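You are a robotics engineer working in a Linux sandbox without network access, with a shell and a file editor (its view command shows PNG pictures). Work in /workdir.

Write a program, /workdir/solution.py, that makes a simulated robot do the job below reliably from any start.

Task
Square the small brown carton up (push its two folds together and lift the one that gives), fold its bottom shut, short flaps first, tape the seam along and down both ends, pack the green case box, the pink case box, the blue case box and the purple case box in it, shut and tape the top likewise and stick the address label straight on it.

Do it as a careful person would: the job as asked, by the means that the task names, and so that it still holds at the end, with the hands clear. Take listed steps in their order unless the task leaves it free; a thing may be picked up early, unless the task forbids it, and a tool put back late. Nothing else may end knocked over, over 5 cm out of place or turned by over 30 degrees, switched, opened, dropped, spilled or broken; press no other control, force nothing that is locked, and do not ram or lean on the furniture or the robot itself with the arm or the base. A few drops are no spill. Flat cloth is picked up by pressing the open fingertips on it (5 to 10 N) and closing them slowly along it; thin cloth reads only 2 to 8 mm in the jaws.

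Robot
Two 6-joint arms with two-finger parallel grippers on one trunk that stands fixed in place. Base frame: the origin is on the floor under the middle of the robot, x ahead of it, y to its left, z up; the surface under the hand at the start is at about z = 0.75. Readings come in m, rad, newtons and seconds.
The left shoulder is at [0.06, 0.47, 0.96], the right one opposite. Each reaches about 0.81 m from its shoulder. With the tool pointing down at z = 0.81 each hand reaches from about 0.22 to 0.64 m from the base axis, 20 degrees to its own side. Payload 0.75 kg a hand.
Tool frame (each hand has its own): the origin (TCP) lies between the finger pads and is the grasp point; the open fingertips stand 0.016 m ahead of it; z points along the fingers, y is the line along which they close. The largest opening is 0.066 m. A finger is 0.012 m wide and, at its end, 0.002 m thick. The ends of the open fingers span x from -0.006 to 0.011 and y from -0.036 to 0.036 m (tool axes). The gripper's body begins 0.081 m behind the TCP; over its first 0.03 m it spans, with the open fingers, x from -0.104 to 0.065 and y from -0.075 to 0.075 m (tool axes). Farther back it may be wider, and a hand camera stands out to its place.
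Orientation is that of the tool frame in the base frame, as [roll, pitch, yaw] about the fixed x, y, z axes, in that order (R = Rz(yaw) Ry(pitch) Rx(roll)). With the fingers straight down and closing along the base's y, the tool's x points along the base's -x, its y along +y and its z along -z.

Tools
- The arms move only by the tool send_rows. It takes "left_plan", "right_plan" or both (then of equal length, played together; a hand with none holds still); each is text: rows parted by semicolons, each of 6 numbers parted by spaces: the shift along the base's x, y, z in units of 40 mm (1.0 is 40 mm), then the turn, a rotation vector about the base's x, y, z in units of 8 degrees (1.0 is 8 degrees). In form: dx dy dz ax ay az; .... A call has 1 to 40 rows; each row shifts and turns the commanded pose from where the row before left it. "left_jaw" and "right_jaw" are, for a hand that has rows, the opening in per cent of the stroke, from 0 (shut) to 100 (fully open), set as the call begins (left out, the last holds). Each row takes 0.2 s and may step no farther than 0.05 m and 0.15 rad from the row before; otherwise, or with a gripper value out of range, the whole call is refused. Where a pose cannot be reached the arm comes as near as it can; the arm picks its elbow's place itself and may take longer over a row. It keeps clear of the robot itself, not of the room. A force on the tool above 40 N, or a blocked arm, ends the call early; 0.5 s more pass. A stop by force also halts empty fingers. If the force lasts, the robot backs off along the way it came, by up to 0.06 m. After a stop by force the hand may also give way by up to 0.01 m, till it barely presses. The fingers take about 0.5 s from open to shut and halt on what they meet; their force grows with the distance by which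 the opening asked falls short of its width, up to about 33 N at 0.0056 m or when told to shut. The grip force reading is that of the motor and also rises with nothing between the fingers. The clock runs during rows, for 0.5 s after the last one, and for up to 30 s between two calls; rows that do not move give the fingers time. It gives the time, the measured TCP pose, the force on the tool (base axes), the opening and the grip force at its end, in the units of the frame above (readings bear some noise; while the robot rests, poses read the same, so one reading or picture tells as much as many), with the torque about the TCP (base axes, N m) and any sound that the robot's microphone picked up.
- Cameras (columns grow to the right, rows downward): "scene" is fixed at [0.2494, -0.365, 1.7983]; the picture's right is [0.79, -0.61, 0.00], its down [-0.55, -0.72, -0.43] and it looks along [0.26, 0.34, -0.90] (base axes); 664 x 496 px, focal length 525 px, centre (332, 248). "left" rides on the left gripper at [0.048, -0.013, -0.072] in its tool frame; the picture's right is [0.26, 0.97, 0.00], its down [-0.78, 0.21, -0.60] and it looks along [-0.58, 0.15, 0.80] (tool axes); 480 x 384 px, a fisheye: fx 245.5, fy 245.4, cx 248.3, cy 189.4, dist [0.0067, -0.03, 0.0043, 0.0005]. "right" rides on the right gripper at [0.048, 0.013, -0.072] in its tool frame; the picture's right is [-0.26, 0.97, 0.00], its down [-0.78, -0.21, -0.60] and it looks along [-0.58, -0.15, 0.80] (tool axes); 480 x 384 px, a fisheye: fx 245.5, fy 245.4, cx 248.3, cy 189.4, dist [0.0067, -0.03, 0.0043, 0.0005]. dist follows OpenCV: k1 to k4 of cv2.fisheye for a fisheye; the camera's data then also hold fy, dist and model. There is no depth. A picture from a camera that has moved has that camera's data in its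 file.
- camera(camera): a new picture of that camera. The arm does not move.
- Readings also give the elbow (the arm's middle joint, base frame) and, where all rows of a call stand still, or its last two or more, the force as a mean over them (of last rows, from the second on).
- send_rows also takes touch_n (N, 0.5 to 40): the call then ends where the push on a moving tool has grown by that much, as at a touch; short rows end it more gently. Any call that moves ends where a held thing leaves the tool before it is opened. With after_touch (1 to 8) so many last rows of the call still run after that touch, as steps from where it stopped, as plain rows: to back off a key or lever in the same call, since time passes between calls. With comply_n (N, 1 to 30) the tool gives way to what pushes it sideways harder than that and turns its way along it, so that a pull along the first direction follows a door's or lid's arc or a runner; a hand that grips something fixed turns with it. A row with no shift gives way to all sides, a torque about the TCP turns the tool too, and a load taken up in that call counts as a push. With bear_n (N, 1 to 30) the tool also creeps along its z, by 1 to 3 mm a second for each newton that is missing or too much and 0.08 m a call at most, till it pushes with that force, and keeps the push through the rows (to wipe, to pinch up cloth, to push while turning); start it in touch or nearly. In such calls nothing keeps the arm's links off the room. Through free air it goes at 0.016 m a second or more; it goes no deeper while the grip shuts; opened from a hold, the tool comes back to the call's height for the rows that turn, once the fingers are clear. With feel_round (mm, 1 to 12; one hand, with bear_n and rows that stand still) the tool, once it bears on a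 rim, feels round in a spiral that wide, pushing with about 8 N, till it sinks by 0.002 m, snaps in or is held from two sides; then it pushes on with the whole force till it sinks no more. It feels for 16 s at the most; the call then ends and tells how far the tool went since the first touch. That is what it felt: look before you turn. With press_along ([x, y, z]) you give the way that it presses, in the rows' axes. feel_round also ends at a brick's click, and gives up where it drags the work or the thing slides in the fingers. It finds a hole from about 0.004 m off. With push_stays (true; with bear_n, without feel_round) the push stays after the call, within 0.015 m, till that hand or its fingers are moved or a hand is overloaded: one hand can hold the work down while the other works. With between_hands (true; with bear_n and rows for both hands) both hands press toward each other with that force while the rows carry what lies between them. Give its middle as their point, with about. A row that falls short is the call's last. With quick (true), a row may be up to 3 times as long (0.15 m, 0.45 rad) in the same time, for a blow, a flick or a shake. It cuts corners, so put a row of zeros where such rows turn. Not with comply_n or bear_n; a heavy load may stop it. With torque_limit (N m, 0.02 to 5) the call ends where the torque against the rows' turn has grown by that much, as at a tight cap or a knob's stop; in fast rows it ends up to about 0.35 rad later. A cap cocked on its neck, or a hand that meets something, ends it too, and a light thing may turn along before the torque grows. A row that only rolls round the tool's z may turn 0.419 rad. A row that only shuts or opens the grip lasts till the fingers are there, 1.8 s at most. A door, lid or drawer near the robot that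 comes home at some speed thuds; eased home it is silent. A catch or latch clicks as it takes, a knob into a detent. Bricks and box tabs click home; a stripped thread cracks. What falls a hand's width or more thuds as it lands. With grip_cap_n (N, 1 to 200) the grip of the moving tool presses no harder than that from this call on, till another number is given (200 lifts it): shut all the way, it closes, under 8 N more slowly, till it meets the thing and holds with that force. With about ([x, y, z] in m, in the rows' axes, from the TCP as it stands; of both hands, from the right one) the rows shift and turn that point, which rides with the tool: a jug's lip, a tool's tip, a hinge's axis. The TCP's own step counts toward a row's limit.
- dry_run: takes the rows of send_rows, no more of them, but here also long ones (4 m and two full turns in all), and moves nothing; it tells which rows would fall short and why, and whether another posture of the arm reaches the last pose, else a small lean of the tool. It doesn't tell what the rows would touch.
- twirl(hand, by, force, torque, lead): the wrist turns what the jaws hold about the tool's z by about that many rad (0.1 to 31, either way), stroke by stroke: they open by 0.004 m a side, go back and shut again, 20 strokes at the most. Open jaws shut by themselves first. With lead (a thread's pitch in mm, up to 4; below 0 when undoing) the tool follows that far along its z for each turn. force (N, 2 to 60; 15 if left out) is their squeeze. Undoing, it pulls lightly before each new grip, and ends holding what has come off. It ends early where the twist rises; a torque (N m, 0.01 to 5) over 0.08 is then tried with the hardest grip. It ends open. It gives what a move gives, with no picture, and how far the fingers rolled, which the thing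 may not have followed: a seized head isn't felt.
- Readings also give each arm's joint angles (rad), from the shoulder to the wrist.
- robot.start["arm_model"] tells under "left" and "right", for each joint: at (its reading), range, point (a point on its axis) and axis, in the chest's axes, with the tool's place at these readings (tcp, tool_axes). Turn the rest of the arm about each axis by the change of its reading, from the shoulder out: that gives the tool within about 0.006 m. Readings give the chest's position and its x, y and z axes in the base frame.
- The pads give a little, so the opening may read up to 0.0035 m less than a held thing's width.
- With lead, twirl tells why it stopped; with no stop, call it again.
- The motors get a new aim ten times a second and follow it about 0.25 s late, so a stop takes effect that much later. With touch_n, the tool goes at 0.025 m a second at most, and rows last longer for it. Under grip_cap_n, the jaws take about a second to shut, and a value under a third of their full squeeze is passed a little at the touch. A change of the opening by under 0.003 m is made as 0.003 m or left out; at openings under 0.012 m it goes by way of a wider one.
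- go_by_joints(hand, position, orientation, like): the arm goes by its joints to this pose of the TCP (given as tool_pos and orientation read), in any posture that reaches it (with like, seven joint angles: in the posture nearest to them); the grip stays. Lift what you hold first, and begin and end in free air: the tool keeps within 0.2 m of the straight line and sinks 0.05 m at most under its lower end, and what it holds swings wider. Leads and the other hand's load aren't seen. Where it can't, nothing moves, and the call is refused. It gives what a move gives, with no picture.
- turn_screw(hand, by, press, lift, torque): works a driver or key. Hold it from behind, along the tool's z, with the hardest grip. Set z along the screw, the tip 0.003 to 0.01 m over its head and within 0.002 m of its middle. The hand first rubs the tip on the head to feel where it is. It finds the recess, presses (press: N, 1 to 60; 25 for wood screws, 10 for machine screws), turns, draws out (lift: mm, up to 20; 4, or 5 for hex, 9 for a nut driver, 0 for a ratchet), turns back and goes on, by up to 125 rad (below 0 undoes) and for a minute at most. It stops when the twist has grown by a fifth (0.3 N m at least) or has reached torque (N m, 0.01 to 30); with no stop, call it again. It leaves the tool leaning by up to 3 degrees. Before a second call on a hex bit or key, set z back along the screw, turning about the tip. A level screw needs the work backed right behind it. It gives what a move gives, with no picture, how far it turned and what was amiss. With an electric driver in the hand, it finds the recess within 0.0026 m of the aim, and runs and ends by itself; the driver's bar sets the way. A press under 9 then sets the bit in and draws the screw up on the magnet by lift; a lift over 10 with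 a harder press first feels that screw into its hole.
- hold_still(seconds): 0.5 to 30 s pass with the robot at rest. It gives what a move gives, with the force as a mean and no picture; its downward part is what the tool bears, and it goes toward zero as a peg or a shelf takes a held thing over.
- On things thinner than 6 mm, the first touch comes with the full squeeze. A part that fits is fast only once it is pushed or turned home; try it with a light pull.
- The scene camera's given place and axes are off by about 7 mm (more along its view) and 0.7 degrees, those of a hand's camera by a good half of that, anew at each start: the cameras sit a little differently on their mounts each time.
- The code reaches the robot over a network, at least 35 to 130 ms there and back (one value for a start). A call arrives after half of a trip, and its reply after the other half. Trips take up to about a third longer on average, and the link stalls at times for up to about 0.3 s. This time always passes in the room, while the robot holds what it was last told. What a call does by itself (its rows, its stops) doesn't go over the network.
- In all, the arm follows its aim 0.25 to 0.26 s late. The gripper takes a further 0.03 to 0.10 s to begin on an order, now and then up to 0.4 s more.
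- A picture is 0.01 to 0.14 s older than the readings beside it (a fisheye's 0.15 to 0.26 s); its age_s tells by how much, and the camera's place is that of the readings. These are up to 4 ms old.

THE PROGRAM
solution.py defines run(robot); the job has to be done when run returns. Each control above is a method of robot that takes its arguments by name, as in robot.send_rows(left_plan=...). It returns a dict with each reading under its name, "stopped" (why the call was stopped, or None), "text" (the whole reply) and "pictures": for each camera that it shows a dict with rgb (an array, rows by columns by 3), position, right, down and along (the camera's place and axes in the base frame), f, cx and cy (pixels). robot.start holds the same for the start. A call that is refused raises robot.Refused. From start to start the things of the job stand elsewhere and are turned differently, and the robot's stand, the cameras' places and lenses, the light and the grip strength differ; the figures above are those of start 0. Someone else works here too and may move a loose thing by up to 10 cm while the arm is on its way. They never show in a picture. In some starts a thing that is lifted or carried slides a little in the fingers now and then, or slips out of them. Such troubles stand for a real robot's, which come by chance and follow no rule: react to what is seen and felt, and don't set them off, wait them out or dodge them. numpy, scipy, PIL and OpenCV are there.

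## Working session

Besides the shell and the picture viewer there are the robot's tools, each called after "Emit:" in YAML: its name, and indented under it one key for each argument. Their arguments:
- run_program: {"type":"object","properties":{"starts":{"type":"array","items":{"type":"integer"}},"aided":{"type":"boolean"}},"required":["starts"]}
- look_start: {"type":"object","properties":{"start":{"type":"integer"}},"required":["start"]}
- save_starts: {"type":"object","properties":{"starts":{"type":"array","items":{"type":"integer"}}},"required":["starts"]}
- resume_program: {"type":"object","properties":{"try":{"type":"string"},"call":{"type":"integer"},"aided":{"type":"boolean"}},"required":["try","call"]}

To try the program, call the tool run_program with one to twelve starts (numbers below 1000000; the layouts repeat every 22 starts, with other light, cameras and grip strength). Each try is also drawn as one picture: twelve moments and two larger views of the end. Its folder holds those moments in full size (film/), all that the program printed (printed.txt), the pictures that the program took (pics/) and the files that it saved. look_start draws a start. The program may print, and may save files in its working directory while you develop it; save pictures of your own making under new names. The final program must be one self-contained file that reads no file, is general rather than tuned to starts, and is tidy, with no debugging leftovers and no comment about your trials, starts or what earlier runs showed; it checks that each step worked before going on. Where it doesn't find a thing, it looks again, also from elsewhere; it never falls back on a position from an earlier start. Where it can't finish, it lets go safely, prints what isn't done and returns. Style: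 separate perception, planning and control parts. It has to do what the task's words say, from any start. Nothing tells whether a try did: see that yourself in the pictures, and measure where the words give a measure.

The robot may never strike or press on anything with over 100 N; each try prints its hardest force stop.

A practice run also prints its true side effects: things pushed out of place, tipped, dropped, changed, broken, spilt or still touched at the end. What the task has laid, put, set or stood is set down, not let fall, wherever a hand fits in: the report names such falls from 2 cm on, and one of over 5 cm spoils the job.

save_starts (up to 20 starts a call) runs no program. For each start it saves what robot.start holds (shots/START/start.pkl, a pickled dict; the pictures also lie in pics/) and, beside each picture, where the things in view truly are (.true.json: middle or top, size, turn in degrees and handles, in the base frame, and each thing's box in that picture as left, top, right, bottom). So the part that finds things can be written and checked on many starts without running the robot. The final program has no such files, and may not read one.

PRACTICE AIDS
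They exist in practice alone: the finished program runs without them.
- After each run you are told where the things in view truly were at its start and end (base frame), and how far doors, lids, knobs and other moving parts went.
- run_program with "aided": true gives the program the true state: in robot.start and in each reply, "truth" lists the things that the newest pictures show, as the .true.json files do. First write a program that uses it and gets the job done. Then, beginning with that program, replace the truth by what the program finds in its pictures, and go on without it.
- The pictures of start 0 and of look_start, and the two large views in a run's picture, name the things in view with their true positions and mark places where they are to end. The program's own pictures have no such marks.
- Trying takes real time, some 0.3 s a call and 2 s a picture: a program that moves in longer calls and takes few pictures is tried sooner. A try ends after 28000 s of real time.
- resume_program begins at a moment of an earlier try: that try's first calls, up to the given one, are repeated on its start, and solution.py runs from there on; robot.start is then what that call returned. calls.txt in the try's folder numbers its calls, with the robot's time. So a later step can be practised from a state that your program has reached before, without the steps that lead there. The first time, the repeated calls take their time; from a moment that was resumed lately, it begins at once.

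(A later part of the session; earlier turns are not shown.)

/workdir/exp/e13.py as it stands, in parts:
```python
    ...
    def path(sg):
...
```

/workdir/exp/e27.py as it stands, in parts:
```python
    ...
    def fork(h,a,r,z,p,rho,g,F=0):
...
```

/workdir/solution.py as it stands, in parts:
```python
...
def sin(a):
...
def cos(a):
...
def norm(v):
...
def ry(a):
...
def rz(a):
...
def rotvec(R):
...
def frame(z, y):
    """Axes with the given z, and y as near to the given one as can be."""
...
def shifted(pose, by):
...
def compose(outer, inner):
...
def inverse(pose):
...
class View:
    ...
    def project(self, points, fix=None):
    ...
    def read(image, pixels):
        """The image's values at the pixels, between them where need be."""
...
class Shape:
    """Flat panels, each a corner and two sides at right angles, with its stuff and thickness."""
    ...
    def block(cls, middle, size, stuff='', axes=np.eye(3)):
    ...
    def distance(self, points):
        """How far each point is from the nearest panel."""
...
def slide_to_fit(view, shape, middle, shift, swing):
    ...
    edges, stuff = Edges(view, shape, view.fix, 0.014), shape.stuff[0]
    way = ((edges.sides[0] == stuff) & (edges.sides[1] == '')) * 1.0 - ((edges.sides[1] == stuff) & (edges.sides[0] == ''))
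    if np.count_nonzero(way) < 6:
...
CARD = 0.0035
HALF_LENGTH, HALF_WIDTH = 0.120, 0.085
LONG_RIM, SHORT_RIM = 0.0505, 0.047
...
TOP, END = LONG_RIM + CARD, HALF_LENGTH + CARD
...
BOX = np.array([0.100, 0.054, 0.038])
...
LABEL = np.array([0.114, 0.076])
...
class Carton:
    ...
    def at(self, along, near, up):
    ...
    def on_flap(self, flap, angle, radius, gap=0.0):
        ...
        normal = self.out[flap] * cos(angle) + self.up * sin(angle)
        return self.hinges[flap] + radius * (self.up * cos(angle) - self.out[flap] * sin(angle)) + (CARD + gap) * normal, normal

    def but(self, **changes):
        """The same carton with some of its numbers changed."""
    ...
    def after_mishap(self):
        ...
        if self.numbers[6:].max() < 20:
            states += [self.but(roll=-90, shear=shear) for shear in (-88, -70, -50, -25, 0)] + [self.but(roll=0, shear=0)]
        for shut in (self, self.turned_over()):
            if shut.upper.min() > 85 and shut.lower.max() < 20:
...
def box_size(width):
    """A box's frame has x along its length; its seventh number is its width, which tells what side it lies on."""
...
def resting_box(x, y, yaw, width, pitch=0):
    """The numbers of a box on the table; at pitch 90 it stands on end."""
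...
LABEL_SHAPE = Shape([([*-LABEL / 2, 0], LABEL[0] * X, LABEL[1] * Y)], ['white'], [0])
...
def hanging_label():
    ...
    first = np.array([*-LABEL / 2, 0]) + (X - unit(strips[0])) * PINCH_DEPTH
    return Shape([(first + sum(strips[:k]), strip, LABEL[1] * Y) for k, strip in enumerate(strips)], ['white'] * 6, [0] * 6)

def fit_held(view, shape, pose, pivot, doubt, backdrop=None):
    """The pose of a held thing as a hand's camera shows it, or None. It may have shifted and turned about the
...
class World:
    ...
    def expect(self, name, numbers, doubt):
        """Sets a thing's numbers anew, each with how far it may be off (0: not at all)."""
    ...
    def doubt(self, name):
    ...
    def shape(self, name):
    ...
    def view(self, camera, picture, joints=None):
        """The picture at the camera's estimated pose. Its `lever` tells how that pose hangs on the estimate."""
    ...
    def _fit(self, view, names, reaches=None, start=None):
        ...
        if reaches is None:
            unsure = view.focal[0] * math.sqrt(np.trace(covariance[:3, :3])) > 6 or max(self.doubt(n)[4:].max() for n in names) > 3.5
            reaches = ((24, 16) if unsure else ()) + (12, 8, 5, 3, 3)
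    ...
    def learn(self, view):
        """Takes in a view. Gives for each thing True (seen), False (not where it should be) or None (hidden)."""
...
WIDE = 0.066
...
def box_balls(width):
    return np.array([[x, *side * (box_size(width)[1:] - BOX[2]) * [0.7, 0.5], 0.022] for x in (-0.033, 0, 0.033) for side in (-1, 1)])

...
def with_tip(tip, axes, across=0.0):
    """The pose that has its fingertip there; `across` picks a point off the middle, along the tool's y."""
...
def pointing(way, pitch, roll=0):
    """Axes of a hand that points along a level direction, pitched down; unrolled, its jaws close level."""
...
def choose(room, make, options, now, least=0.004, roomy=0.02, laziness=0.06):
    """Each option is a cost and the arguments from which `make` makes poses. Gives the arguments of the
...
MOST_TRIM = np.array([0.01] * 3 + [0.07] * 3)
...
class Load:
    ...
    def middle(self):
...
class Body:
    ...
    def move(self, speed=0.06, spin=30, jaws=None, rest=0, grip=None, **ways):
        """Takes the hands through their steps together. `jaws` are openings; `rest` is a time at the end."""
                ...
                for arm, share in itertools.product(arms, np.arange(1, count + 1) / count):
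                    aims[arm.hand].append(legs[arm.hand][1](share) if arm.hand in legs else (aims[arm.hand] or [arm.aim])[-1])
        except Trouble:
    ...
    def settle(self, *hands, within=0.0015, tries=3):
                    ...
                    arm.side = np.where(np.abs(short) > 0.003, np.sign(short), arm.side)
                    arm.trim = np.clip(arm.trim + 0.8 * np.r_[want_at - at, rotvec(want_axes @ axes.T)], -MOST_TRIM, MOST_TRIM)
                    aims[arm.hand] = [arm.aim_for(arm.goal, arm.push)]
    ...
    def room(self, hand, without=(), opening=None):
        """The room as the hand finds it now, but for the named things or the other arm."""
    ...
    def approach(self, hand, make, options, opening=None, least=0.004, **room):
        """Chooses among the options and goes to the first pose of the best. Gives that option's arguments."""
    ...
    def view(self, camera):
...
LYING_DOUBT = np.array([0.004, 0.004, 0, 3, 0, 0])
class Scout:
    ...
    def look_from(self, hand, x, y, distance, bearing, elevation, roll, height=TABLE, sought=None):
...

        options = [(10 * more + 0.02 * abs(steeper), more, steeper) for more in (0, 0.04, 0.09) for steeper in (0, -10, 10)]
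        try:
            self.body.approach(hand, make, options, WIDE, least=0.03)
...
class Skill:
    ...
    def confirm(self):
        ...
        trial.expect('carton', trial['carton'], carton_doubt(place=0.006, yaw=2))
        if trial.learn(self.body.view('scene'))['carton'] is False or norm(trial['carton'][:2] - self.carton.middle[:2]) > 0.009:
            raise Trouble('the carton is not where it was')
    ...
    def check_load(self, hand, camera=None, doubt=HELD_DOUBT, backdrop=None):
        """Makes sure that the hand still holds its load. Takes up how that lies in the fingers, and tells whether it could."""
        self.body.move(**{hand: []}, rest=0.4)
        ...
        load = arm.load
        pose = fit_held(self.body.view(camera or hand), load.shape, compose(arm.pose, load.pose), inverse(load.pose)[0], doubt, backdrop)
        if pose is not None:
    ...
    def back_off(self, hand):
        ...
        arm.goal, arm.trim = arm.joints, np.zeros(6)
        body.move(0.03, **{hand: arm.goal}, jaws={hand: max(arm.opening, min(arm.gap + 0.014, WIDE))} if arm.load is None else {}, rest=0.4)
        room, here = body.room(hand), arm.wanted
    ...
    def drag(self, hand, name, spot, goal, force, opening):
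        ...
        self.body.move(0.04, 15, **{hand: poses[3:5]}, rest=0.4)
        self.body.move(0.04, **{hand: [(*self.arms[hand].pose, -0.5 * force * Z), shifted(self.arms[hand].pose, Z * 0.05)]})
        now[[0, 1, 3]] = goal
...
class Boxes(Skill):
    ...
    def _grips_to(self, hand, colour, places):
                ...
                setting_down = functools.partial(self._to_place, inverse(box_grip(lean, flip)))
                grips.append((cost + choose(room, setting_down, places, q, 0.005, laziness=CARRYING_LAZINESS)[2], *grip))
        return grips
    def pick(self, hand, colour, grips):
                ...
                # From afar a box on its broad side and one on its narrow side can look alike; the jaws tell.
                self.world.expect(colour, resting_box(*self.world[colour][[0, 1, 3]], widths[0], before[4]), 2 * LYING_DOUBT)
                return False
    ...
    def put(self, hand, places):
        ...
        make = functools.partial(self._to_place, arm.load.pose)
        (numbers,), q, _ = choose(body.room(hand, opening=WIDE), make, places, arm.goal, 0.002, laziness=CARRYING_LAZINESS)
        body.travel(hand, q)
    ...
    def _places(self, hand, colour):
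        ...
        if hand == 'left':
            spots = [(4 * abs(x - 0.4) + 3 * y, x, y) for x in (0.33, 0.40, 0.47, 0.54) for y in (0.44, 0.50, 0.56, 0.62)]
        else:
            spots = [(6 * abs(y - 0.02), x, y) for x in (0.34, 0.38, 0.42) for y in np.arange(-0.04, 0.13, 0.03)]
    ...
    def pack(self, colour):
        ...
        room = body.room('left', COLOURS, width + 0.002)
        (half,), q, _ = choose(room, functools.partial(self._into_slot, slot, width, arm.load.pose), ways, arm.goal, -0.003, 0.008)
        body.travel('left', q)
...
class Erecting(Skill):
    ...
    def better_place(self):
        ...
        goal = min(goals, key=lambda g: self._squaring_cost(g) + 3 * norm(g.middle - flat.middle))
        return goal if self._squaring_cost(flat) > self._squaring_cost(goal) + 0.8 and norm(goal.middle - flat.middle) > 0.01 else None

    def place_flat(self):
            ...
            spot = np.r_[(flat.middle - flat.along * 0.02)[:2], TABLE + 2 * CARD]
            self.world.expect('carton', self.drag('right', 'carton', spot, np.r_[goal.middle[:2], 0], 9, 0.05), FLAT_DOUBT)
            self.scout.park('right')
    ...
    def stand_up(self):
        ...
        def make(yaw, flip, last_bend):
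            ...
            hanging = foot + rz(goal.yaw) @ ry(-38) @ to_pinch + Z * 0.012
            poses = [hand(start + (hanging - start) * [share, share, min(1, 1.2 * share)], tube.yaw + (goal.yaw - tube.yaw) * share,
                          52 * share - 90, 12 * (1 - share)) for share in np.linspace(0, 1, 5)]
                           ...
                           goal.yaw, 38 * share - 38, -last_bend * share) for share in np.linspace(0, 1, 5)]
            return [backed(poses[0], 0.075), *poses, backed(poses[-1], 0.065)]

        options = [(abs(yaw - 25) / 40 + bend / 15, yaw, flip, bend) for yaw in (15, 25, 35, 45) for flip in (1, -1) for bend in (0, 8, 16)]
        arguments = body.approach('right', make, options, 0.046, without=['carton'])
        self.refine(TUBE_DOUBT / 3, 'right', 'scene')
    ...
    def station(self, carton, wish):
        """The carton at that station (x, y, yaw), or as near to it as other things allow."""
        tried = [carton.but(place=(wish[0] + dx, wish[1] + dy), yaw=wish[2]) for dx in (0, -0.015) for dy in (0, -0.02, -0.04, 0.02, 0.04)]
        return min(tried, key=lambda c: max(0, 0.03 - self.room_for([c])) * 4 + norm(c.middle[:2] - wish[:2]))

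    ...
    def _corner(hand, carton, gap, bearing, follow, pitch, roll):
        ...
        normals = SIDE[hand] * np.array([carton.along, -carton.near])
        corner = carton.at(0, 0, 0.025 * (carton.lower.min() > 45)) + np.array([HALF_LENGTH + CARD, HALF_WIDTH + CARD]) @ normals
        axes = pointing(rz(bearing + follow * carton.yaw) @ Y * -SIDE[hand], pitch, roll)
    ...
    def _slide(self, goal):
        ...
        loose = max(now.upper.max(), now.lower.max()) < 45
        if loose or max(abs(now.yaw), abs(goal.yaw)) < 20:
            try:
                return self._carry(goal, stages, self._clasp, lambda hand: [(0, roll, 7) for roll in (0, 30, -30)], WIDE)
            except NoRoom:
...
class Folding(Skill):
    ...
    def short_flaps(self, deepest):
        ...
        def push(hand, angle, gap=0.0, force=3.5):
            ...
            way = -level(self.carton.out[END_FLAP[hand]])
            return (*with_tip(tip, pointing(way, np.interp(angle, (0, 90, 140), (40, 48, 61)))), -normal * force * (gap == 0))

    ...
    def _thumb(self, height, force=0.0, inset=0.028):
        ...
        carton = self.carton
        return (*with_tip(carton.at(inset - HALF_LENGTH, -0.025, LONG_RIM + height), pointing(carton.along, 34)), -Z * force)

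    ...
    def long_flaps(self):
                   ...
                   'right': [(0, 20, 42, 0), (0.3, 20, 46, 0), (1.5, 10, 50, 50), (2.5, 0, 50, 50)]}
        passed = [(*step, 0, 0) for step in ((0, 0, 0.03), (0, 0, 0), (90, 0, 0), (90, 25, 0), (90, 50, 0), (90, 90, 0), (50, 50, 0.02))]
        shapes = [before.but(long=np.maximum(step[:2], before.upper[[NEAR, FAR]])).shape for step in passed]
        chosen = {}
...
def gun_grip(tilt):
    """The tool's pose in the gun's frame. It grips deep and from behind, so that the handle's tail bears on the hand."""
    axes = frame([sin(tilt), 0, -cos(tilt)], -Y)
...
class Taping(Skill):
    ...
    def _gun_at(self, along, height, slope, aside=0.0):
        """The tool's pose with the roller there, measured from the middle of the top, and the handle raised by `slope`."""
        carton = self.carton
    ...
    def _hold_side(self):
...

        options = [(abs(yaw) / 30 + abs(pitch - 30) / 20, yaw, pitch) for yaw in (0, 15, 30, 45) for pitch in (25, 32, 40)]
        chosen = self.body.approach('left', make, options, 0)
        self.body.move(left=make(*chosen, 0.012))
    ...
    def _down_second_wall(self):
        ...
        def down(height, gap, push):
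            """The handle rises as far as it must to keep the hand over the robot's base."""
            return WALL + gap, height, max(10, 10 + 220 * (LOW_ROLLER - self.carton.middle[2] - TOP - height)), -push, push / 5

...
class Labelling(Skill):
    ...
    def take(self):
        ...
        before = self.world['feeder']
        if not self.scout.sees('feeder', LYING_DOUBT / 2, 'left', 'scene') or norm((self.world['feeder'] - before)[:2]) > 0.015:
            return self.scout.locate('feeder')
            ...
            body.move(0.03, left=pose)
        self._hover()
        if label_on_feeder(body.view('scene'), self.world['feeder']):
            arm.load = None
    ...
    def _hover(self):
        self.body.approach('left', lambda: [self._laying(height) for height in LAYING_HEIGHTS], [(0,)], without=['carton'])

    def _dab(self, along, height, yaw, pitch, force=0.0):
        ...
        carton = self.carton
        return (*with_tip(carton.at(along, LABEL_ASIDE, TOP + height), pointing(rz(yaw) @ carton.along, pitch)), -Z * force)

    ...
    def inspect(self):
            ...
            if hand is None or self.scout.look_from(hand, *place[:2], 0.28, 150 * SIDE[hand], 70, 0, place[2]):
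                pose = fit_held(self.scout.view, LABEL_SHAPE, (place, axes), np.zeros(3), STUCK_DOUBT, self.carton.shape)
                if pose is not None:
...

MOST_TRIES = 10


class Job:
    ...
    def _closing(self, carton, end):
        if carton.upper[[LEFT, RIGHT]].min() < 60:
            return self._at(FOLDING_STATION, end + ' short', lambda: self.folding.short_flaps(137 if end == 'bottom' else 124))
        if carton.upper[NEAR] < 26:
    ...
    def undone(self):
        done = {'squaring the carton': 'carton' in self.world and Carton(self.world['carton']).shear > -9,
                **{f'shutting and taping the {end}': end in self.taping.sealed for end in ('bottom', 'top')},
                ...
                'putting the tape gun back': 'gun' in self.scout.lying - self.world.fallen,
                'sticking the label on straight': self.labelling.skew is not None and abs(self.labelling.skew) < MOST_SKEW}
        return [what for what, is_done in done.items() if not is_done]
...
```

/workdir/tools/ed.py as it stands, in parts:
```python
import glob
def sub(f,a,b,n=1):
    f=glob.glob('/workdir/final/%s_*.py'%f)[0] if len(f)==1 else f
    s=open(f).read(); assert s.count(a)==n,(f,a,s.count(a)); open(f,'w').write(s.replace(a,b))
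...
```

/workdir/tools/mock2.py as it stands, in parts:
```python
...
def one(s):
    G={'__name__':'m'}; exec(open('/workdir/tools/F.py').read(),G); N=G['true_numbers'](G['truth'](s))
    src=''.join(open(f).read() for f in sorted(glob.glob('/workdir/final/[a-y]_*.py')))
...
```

```bash
cd /workdir && python3 - <<'EOF'
import sys,re; sys.path.insert(0,'/workdir/tools')
from ed import *
import glob
def rs(f,a,b):
    """whitespace-insensitive replace"""
    f=glob.glob('/workdir/final/%s_*.py'%f)[0]; s=open(f).read()
    pat=r'\s+'.join(map(re.escape,a.split())); m=re.findall(pat,s); assert len(m)==1,(f,a,len(m))
    open(f,'w').write(re.sub(pat,lambda _:b,s))
rs('b',"""way = ((edges.sides[0] == stuff) & (edges.sides[1] == '')) * 1.0 - ((edges.sides[1] == stuff) & (edges.sides[0] == ''))""",
"""before, after = edges.sides
    way = ((before == stuff) & (after == '')) * 1.0 - ((after == stuff) & (before == ''))""")
rs('b',"""inner, outer = [view.read(image, view.project(middle + (points - middle + s * out) @ rz(angle).T + shifts[:, None])) for s in (-1, 1)]""",
"""turned = [middle + (points - middle + s * out) @ rz(angle).T for s in (-1, 1)]
        inner, outer = [view.read(image, view.project(outline + shifts[:, None])) for outline in turned]""")
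rs('c',"""return self.hinges[flap] + radius * (self.up * cos(angle) - self.out[flap] * sin(angle)) + (CARD + gap) * normal, normal""",
"""outward = self.up * cos(angle) - self.out[flap] * sin(angle)
        return self.hinges[flap] + radius * outward + (CARD + gap) * normal, normal""")
rs('c',"""states += [self.but(roll=-90, shear=shear) for shear in (-88, -70, -50, -25, 0)] + [self.but(roll=0, shear=0)]""",
"""states += [self.but(roll=-90, shear=shear) for shear in (-88, -70, -50, -25, 0)]
            states.append(self.but(roll=0, shear=0))""")
rs('c',"""return Shape([(first + sum(strips[:k]), strip, LABEL[1] * Y) for k, strip in enumerate(strips)], ['white'] * 6, [0] * 6)""",
"""panels = [(first + sum(strips[:k]), strip, LABEL[1] * Y) for k, strip in enumerate(strips)]
    return Shape(panels, ['white'] * 6, [0] * 6)""")
rs('c',"""unsure = view.focal[0] * math.sqrt(np.trace(covariance[:3, :3])) > 6 or max(self.doubt(n)[4:].max() for n in names) > 3.5""",
"""pixels_off = view.focal[0] * math.sqrt(np.trace(covariance[:3, :3]))
            unsure = pixels_off > 6 or max(self.doubt(name)[4:].max() for name in names) > 3.5""")
rs('d',"""return np.array([[x, *side * (box_size(width)[1:] - BOX[2]) * [0.7, 0.5], 0.022] for x in (-0.033, 0, 0.033) for side in (-1, 1)])""",
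"""off = (box_size(width)[1:] - BOX[2]) * [0.7, 0.5]
    return np.array([[x, *side * off, 0.022] for x in (-0.033, 0, 0.033) for side in (-1, 1)])""")
rs('e',"""aims[arm.hand].append(legs[arm.hand][1](share) if arm.hand in legs else (aims[arm.hand] or [arm.aim])[-1])""",
"""so_far = aims[arm.hand]
                    so_far.append(legs[arm.hand][1](share) if arm.hand in legs else (so_far or [arm.aim])[-1])""")
rs('e',"""arm.trim = np.clip(arm.trim + 0.8 * np.r_[want_at - at, rotvec(want_axes @ axes.T)], -MOST_TRIM, MOST_TRIM)""",
"""missing = np.r_[want_at - at, rotvec(want_axes @ axes.T)]
                    arm.trim = np.clip(arm.trim + 0.8 * missing, -MOST_TRIM, MOST_TRIM)""")
rs('f',"""options = [(10 * more + 0.02 * abs(steeper), more, steeper) for more in (0, 0.04, 0.09) for steeper in (0, -10, 10)]""",
"""options = [(10 * more + 0.02 * abs(steeper), more, steeper)
                   for more in (0, 0.04, 0.09) for steeper in (0, -10, 10)]""")
rs('g',"""if trial.learn(self.body.view('scene'))['carton'] is False or norm(trial['carton'][:2] - self.carton.middle[:2]) > 0.009:""",
"""seen = trial.learn(self.body.view('scene'))['carton']
        if seen is False or norm(trial['carton'][:2] - self.carton.middle[:2]) > 0.009:""")
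rs('g','''"""Makes sure that the hand still holds its load. Takes up how that lies in the fingers, and tells whether it could."""''',
'''"""Makes sure that the hand still holds its load. Tells whether a camera shows how that lies in the fingers."""''')
rs('g',"""pose = fit_held(self.body.view(camera or hand), load.shape, compose(arm.pose, load.pose), inverse(load.pose)[0], doubt, backdrop)""",
"""view = self.body.view(camera or hand)
        pose = fit_held(view, load.shape, compose(arm.pose, load.pose), inverse(load.pose)[0], doubt, backdrop)""")
rs('g',"""body.move(0.03, **{hand: arm.goal}, jaws={hand: max(arm.opening, min(arm.gap + 0.014, WIDE))} if arm.load is None else {}, rest=0.4)""",
"""jaws = {hand: max(arm.opening, min(arm.gap + 0.014, WIDE))} if arm.load is None else {}
        body.move(0.03, **{hand: arm.goal}, jaws=jaws, rest=0.4)""")
rs('g',"""self.body.move(0.04, **{hand: [(*self.arms[hand].pose, -0.5 * force * Z), shifted(self.arms[hand].pose, Z * 0.05)]})""",
"""here = self.arms[hand].pose
        self.body.move(0.04, **{hand: [(*here, -0.5 * force * Z), shifted(here, Z * 0.05)]})""")
rs('g',"""grips.append((cost + choose(room, setting_down, places, q, 0.005, laziness=CARRYING_LAZINESS)[2], *grip))""",
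"""cost += choose(room, setting_down, places, q, 0.005, laziness=CARRYING_LAZINESS)[2]
                grips.append((cost, *grip))""")
rs('g',"""self.world.expect(colour, resting_box(*self.world[colour][[0, 1, 3]], widths[0], before[4]), 2 * LYING_DOUBT)""",
"""box = resting_box(*self.world[colour][[0, 1, 3]], widths[0], before[4])
                self.world.expect(colour, box, 2 * LYING_DOUBT)""")
rs('g',"""Shape.block((0, 0, 0), box_size(before[6]), colour), box_balls(before[6]), BOX_WEIGHT)""",
"""Shape.block((0, 0, 0), box_size(before[6]), colour), box_balls(before[6]), BOX_WEIGHT)""")
rs('g',"""(numbers,), q, _ = choose(body.room(hand, opening=WIDE), make, places, arm.goal, 0.002, laziness=CARRYING_LAZINESS)""",
"""room = body.room(hand, opening=WIDE)
        (numbers,), q, _ = choose(room, make, places, arm.goal, 0.002, laziness=CARRYING_LAZINESS)""")
rs('g',"""spots = [(4 * abs(x - 0.4) + 3 * y, x, y) for x in (0.33, 0.40, 0.47, 0.54) for y in (0.44, 0.50, 0.56, 0.62)]""",
"""spots = [(4 * abs(x - 0.4) + 3 * y, x, y)
                     for x in (0.33, 0.40, 0.47, 0.54) for y in (0.44, 0.50, 0.56, 0.62)]""")
rs('g',"""if (shape.distance(points).min() > 0.018 and all(norm(self.world[name][:2] - [x, y]) > 0.115 for name in others) and (to_card.min() > 0.018 or to_card.max() < 0.006)):
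 box[2] += FLAT_THICKNESS * (to_card.max() < 0.006)""",
"""on_card = to_card.max() < 0.006
            apart = all(norm(self.world[name][:2] - [x, y]) > 0.115 for name in others)
            if apart and shape.distance(points).min() > 0.018 and (on_card or to_card.min() > 0.018):
                box[2] += FLAT_THICKNESS * on_card""")
rs('g',"""return sorted((colour for colour, box in boxes.items() if box[0] < depth and (box[1] < 0.39 or box[4] or colour in self.awkward)), key=lambda colour: -boxes[colour][1])""",
"""astray = [colour for colour, box in boxes.items()
                  if box[0] < depth and (box[1] < 0.39 or box[4] or colour in self.awkward)]
        return sorted(astray, key=lambda colour: -boxes[colour][1])""")
rs('g',"""(half,), q, _ = choose(room, functools.partial(self._into_slot, slot, width, arm.load.pose), ways, arm.goal, -0.003, 0.008)""",
"""lowering = functools.partial(self._into_slot, slot, width, arm.load.pose)
        (half,), q, _ = choose(room, lowering, ways, arm.goal, -0.003, 0.008)""")
rs('h',"""return goal if self._squaring_cost(flat) > self._squaring_cost(goal) + 0.8 and norm(goal.middle - flat.middle) > 0.01 else None""",
"""better = self._squaring_cost(flat) > self._squaring_cost(goal) + 0.8
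        return goal if better and norm(goal.middle - flat.middle) > 0.01 else None""")
rs('h',"""self.world.expect('carton', self.drag('right', 'carton', spot, np.r_[goal.middle[:2], 0], 9, 0.05), FLAT_DOUBT)""",
"""dragged = self.drag('right', 'carton', spot, np.r_[goal.middle[:2], 0], 9, 0.05)
            self.world.expect('carton', dragged, FLAT_DOUBT)""")
cut('h',"            poses = [hand(start + (hanging - start)","            return [backed(poses[0], 0.075)",
"""            poses = []
            for share in np.linspace(0, 1, 5):
                place = start + (hanging - start) * [share, share, min(1, 1.2 * share)]
                poses.append(hand(place, tube.yaw + (goal.yaw - tube.yaw) * share, 52 * share - 90, 12 * (1 - share)))
            for share in np.linspace(0, 1, 5):
                place = foot + rz(goal.yaw) @ ry(38 * share - 38) @ (to_pinch - X * 0.05 * sin(last_bend * share))
                poses.append(hand(place - Z * 0.002, goal.yaw, 38 * share - 38, -last_bend * share))
""")
rs('h',"""options = [(abs(yaw - 25) / 40 + bend / 15, yaw, flip, bend) for yaw in (15, 25, 35, 45) for flip in (1, -1) for bend in (0, 8, 16)]""",
"""options = [(abs(yaw - 25) / 40 + bend / 15, yaw, flip, bend)
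                   for yaw in (15, 25, 35, 45) for flip in (1, -1) for bend in (0, 8, 16)]""")
rs('h',"""tried = [carton.but(place=(wish[0] + dx, wish[1] + dy), yaw=wish[2]) for dx in (0, -0.015) for dy in (0, -0.02, -0.04, 0.02, 0.04)]""",
"""tried = [carton.but(place=(wish[0] + dx, wish[1] + dy), yaw=wish[2])
                 for dx in (0, -0.015) for dy in (0, -0.02, -0.04, 0.02, 0.04)]""")
rs('h',"""corner = carton.at(0, 0, 0.025 * (carton.lower.min() > 45)) + np.array([HALF_LENGTH + CARD, HALF_WIDTH + CARD]) @ normals""",
"""corner = carton.at(0, 0, 0.025 * (carton.lower.min() > 45)) + np.array([END, HALF_WIDTH + CARD]) @ normals""")
rs('h',"""return self._carry(goal, stages, self._clasp, lambda hand: [(0, roll, 7) for roll in (0, 30, -30)], WIDE)""",
"""return self._carry(goal, stages, self._clasp, lambda hand: clasps, WIDE)""")
rs('h',"""if loose or max(abs(now.yaw), abs(goal.yaw)) < 20:""","""clasps = [(0, roll, 7) for roll in (0, 30, -30)]
        if loose or max(abs(now.yaw), abs(goal.yaw)) < 20:""")
rs('i',"""return (*with_tip(tip, pointing(way, np.interp(angle, (0, 90, 140), (40, 48, 61)))), -normal * force * (gap == 0))""",
"""axes = pointing(way, np.interp(angle, (0, 90, 140), (40, 48, 61)))
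            return (*with_tip(tip, axes), -normal * force * (gap == 0))""")
rs('i',"""return (*with_tip(carton.at(inset - HALF_LENGTH, -0.025, LONG_RIM + height), pointing(carton.along, 34)), -Z * force)""",
"""tip = carton.at(inset - HALF_LENGTH, -0.025, LONG_RIM + height)
        return (*with_tip(tip, pointing(carton.along, 34)), -Z * force)""")
rs('i',"""body.approach('left', lambda: [fork(-0.02, 0.06, 15), fork(0.028, 0, 25), *[fork(0.028, 0, roll) for roll in rolls], fork(-0.045, 0.02, 75)], [(0,)], WIDE, without=['carton'])""",
"""passed = [fork(-0.02, 0.06, 15), *[fork(0.028, 0, roll) for roll in (25, *rolls)], fork(-0.045, 0.02, 75)]
        body.approach('left', lambda: passed, [(0,)], WIDE, without=['carton'])""")
rs('i',"""passed = [(*step, 0, 0) for step in ((0, 0, 0.03), (0, 0, 0), (90, 0, 0), (90, 25, 0), (90, 50, 0), (90, 90, 0), (50, 50, 0.02))]""",
"""passed = [(*step, 0, 0)
                  for step in ((0, 0, 0.03), (0, 0, 0), (90, 0, 0), (90, 25, 0), (90, 50, 0), (90, 90, 0), (50, 50, 0.02))]""".replace("\n                  for","\n                  for"))
rs('j','''"""The tool's pose in the gun's frame. It grips deep and from behind, so that the handle's tail bears on the hand."""''',
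'''"""The tool's pose in the gun's frame: deep and from behind, so that the handle's tail bears on the hand."""''')
rs('j','''"""The tool's pose with the roller there, measured from the middle of the top, and the handle raised by `slope`."""''',
'''"""The tool's pose with the roller so far from the middle of the top, and the handle raised by `slope`."""''')
rs('j',"""options = [(abs(yaw) / 30 + abs(pitch - 30) / 20, yaw, pitch) for yaw in (0, 15, 30, 45) for pitch in (25, 32, 40)]""",
"""options = [(abs(yaw) / 30 + abs(pitch - 30) / 20, yaw, pitch)
                   for yaw in (0, 15, 30, 45) for pitch in (25, 32, 40)]""")
rs('j',"""return WALL + gap, height, max(10, 10 + 220 * (LOW_ROLLER - self.carton.middle[2] - TOP - height)), -push, push / 5""",
"""too_low = max(0, LOW_ROLLER - self.carton.middle[2] - TOP - height)
            return WALL + gap, height, 10 + 220 * too_low, -push, push / 5""")
rs('k',"""found.append((abs(skew) / 10 + 3 * choose(room, laying, [(0, roll, skew)], q, laziness=0.15)[2], roll, skew))""",
"""cost = choose(room, laying, [(0, roll, skew)], q, laziness=0.15)[2]
                found.append((abs(skew) / 10 + 3 * cost, roll, skew))""")
rs('k',"""if not self.scout.sees('feeder', LYING_DOUBT / 2, 'left', 'scene') or norm((self.world['feeder'] - before)[:2]) > 0.015:""",
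"""seen = self.scout.sees('feeder', LYING_DOUBT / 2, 'left', 'scene')
        if not seen or norm((self.world['feeder'] - before)[:2]) > 0.015:""")
rs('k',"""self.body.approach('left', lambda: [self._laying(height) for height in LAYING_HEIGHTS], [(0,)], without=['carton'])""",
"""poses = [self._laying(height) for height in LAYING_HEIGHTS]
        self.body.approach('left', lambda: poses, [(0,)], without=['carton'])""")
rs('k',"""return (*with_tip(carton.at(along, LABEL_ASIDE, TOP + height), pointing(rz(yaw) @ carton.along, pitch)), -Z * force)""",
"""axes = pointing(rz(yaw) @ carton.along, pitch)
        return (*with_tip(carton.at(along, LABEL_ASIDE, TOP + height), axes), -Z * force)""")
rs('k',"""self._hover()
        options = [(abs(yaw)""","""
        def dabbing(*lean):
            return [self._dab(-0.13, 0.06, *lean), *[self._dab(along, 0.01, *lean) for along in spots]]

        self._hover()
        options = [(abs(yaw)""")
rs('k',"""lean = body.approach('right', lambda *lean: [self._dab(-0.13, 0.06, *lean), *[self._dab(a, 0.01, *lean) for a in spots]], options, 0.048, without=['carton', 'left'])""",
"""lean = body.approach('right', dabbing, options, 0.048, without=['carton', 'left'])""")
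rs('k',"""pose = fit_held(self.scout.view, LABEL_SHAPE, (place, axes), np.zeros(3), STUCK_DOUBT, self.carton.shape)""",
"""view = self.scout.view
                pose = fit_held(view, LABEL_SHAPE, (place, axes), np.zeros(3), STUCK_DOUBT, self.carton.shape)""")
rs('y',"""return self._at(FOLDING_STATION, end + ' short', lambda: self.folding.short_flaps(137 if end == 'bottom' else 124))""",
"""return self._at(FOLDING_STATION, end + ' short', lambda: self.folding.short_flaps(SHORT_BEND[end]))""")
rs('y',"""MOST_TRIES = 10""","""MOST_TRIES = 10
# How far the short flaps are bent in; at the top the boxes are under them.
SHORT_BEND = {'bottom': 137, 'top': 124}""")
rs('y',"""done = {'squaring""","""skew = self.labelling.skew
        done = {'squaring""")
rs('y',"""self.labelling.skew is not None and abs(self.labelling.skew) < MOST_SKEW}""","""skew is not None and abs(skew) < MOST_SKEW}""")
EOF
sed -i 's/[ ]*$//' final/*.py; python3 tools/wrap.py;  awk 'length>120 {print FILENAME":"FNR":"$0}' final/*.py | cut -c7-; ./build.py final && python3 -c "import ast;ast.parse(open('solution.py').read())" && wc solution.py; timeout 570 python3 tools/mock2.py 0-21 2>&1 | cut -c1-170 | tail -30
```

```text
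                    for step in ((0, 0, 0.03), (0, 0, 0), (90, 0, 0), (90, 25, 0), (90, 50, 0), (90, 90, 0),
                                 (50, 50, 0.02))]
  2863  17221 145345 solution.py
120 120 181 120 85 85 84 92 135 130 128  1 (27s)  pack:1899 l reach 14.1; take:2644 l feeder -1.8; take:2647 l feeder -19.8
17 (33s)  pick:1768 r reach 13.7
```

```bash
cd /workdir && cat tools/mock2.py; grep -n "passed = \[(\*step" -A3 final/i_folding.py
```

```text
"""mock2.py starts(a-b,c) [until] : kinematic dry run of final/"""
import sys,glob,pickle,io,contextlib,time,os
os.environ['OMP_NUM_THREADS']=os.environ['OPENBLAS_NUM_THREADS']='1'
def one(s):
    G={'__name__':'m'}; exec(open('/workdir/tools/F.py').read(),G); N=G['true_numbers'](G['truth'](s))
    src=''.join(open(f).read() for f in sorted(glob.glob('/workdir/final/[a-y]_*.py')))
    D={'mock':1,'heard':0,'keep':0,'until':sys.argv[2] if len(sys.argv)>2 else None,'trace':sys.argv[3].split(',') if len(sys.argv)>3 else None}
    exec(compile(src+'\nDEV=%r\n'%D+open('/workdir/tools/dev.py').read()+open('/workdir/tools/mock_hooks.py').read(),'sol','exec'),G)
    out=io.StringIO(); t=time.time()
    with contextlib.redirect_stdout(out): G['mock'](pickle.load(open('/workdir/shots/%d/start.pkl'%s,'rb')),N)
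    return '%2d (%.0fs) %s'%(s,time.time()-t,out.getvalue().strip())
if __name__=='__main__':
    S=[]
    for p in sys.argv[1].split(','): a=p.split('-'); S+=range(int(a[0]),int(a[-1])+1)
    from multiprocessing import Pool
    with Pool(min(len(S),os.cpu_count())) as P:
        import re; seen={}
        for o in P.imap(one,S):
            head,_,rest=o.rpartition('\n') if '\n' in o else (o[:9],'',o[9:])
            notes=[n for n in rest.split(' ',2)[-1].split('; ') if n and abs(seen.get(n.rsplit(' ',1)[0],99)-float(n.rsplit(' ',1)[1]))>3] if rest.count(' ')>2 and 'reach' in rest else []
            seen.update({n.rsplit(' ',1)[0]:float(n.rsplit(' ',1)[1]) for n in notes})
            if 'FAILED' in head or notes or len(sys.argv)>3: print(head.replace('has no room for the next move','')[:400 if len(sys.argv)<4 else None],'; '.join(notes))
109:        passed = [(*step, 0, 0)
110-                  for step in ((0, 0, 0.03), (0, 0, 0), (90, 0, 0), (90, 25, 0), (90, 50, 0), (90, 90, 0),
111-                               (50, 50, 0.02))]
112-        shapes = [before.but(long=np.maximum(step[:2], before.upper[[NEAR, FAR]])).shape for step in passed]
```

```bash
cd /workdir && python3 - <<'EOF'
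import sys; sys.path.insert(0,'/workdir/tools')
from ed import *
cut('i',"        passed = [(*step, 0, 0)\n","        shapes = [before","""        stages = ((0, 0, 0.03), (0, 0, 0), (90, 0, 0), (90, 25, 0), (90, 50, 0), (90, 90, 0), (50, 50, 0.02))
        passed = [(*stage, 0, 0) for stage in stages]
""")
EOF
grep -n "stderr\|end=' '" tools/mock_hooks.py tools/F.py tools/dev.py final/*.py | cut -c1-200; grep -n "print" final/*.py; python3 tools/mock2.py 0-1 2>&1 | cut -c1-200; ./build.py final; cp solution.py /tmp/final_112.py
```

```text
tools/mock_hooks.py:63:    sys.stderr.write('%.0f '%(m.high*1e3))
final/y_job.py:103:            print(f'Trouble at "{name}": {trouble}')
final/y_job.py:129:        print('Not done: ' + ', '.join(self.undone()) if self.undone() else 'The job is done.')
121 120  1 (25s)  pack:1899 l reach 14.1; take:2643 l feeder -1.8; take:2646 l feeder -19.8
```

```bash
cd /workdir && ./build.py troubles=14 && cat tools/sum.sh && df -h /workdir | tail -1
```

```text
#!/bin/bash
# sum.sh RUN: the steps of each start in one line
for d in $(ls -d /workdir/runs/$1_start* | sort -V); do echo "-- ${d##*start}"; grep -E "^== |tape (left|right) [02]|Trouble|STOP|recognised|thud|FAILED" $d/log.txt | sed -E 's/ #[0-9]+ t[0-9]+//; s/^== //; s/stopped in row [0-9]+ //; s/; the commanded.*//; s/tape (left|right) [02] //; s/clear_/c_/; s/bottom_/b_/; s/slide_to_/>/; s/the held thing left the tool/left/' | tr '\n' ' ' | tr -s ' '; echo; done
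/dev/vda        252G  8.9G   73G  11% /
```

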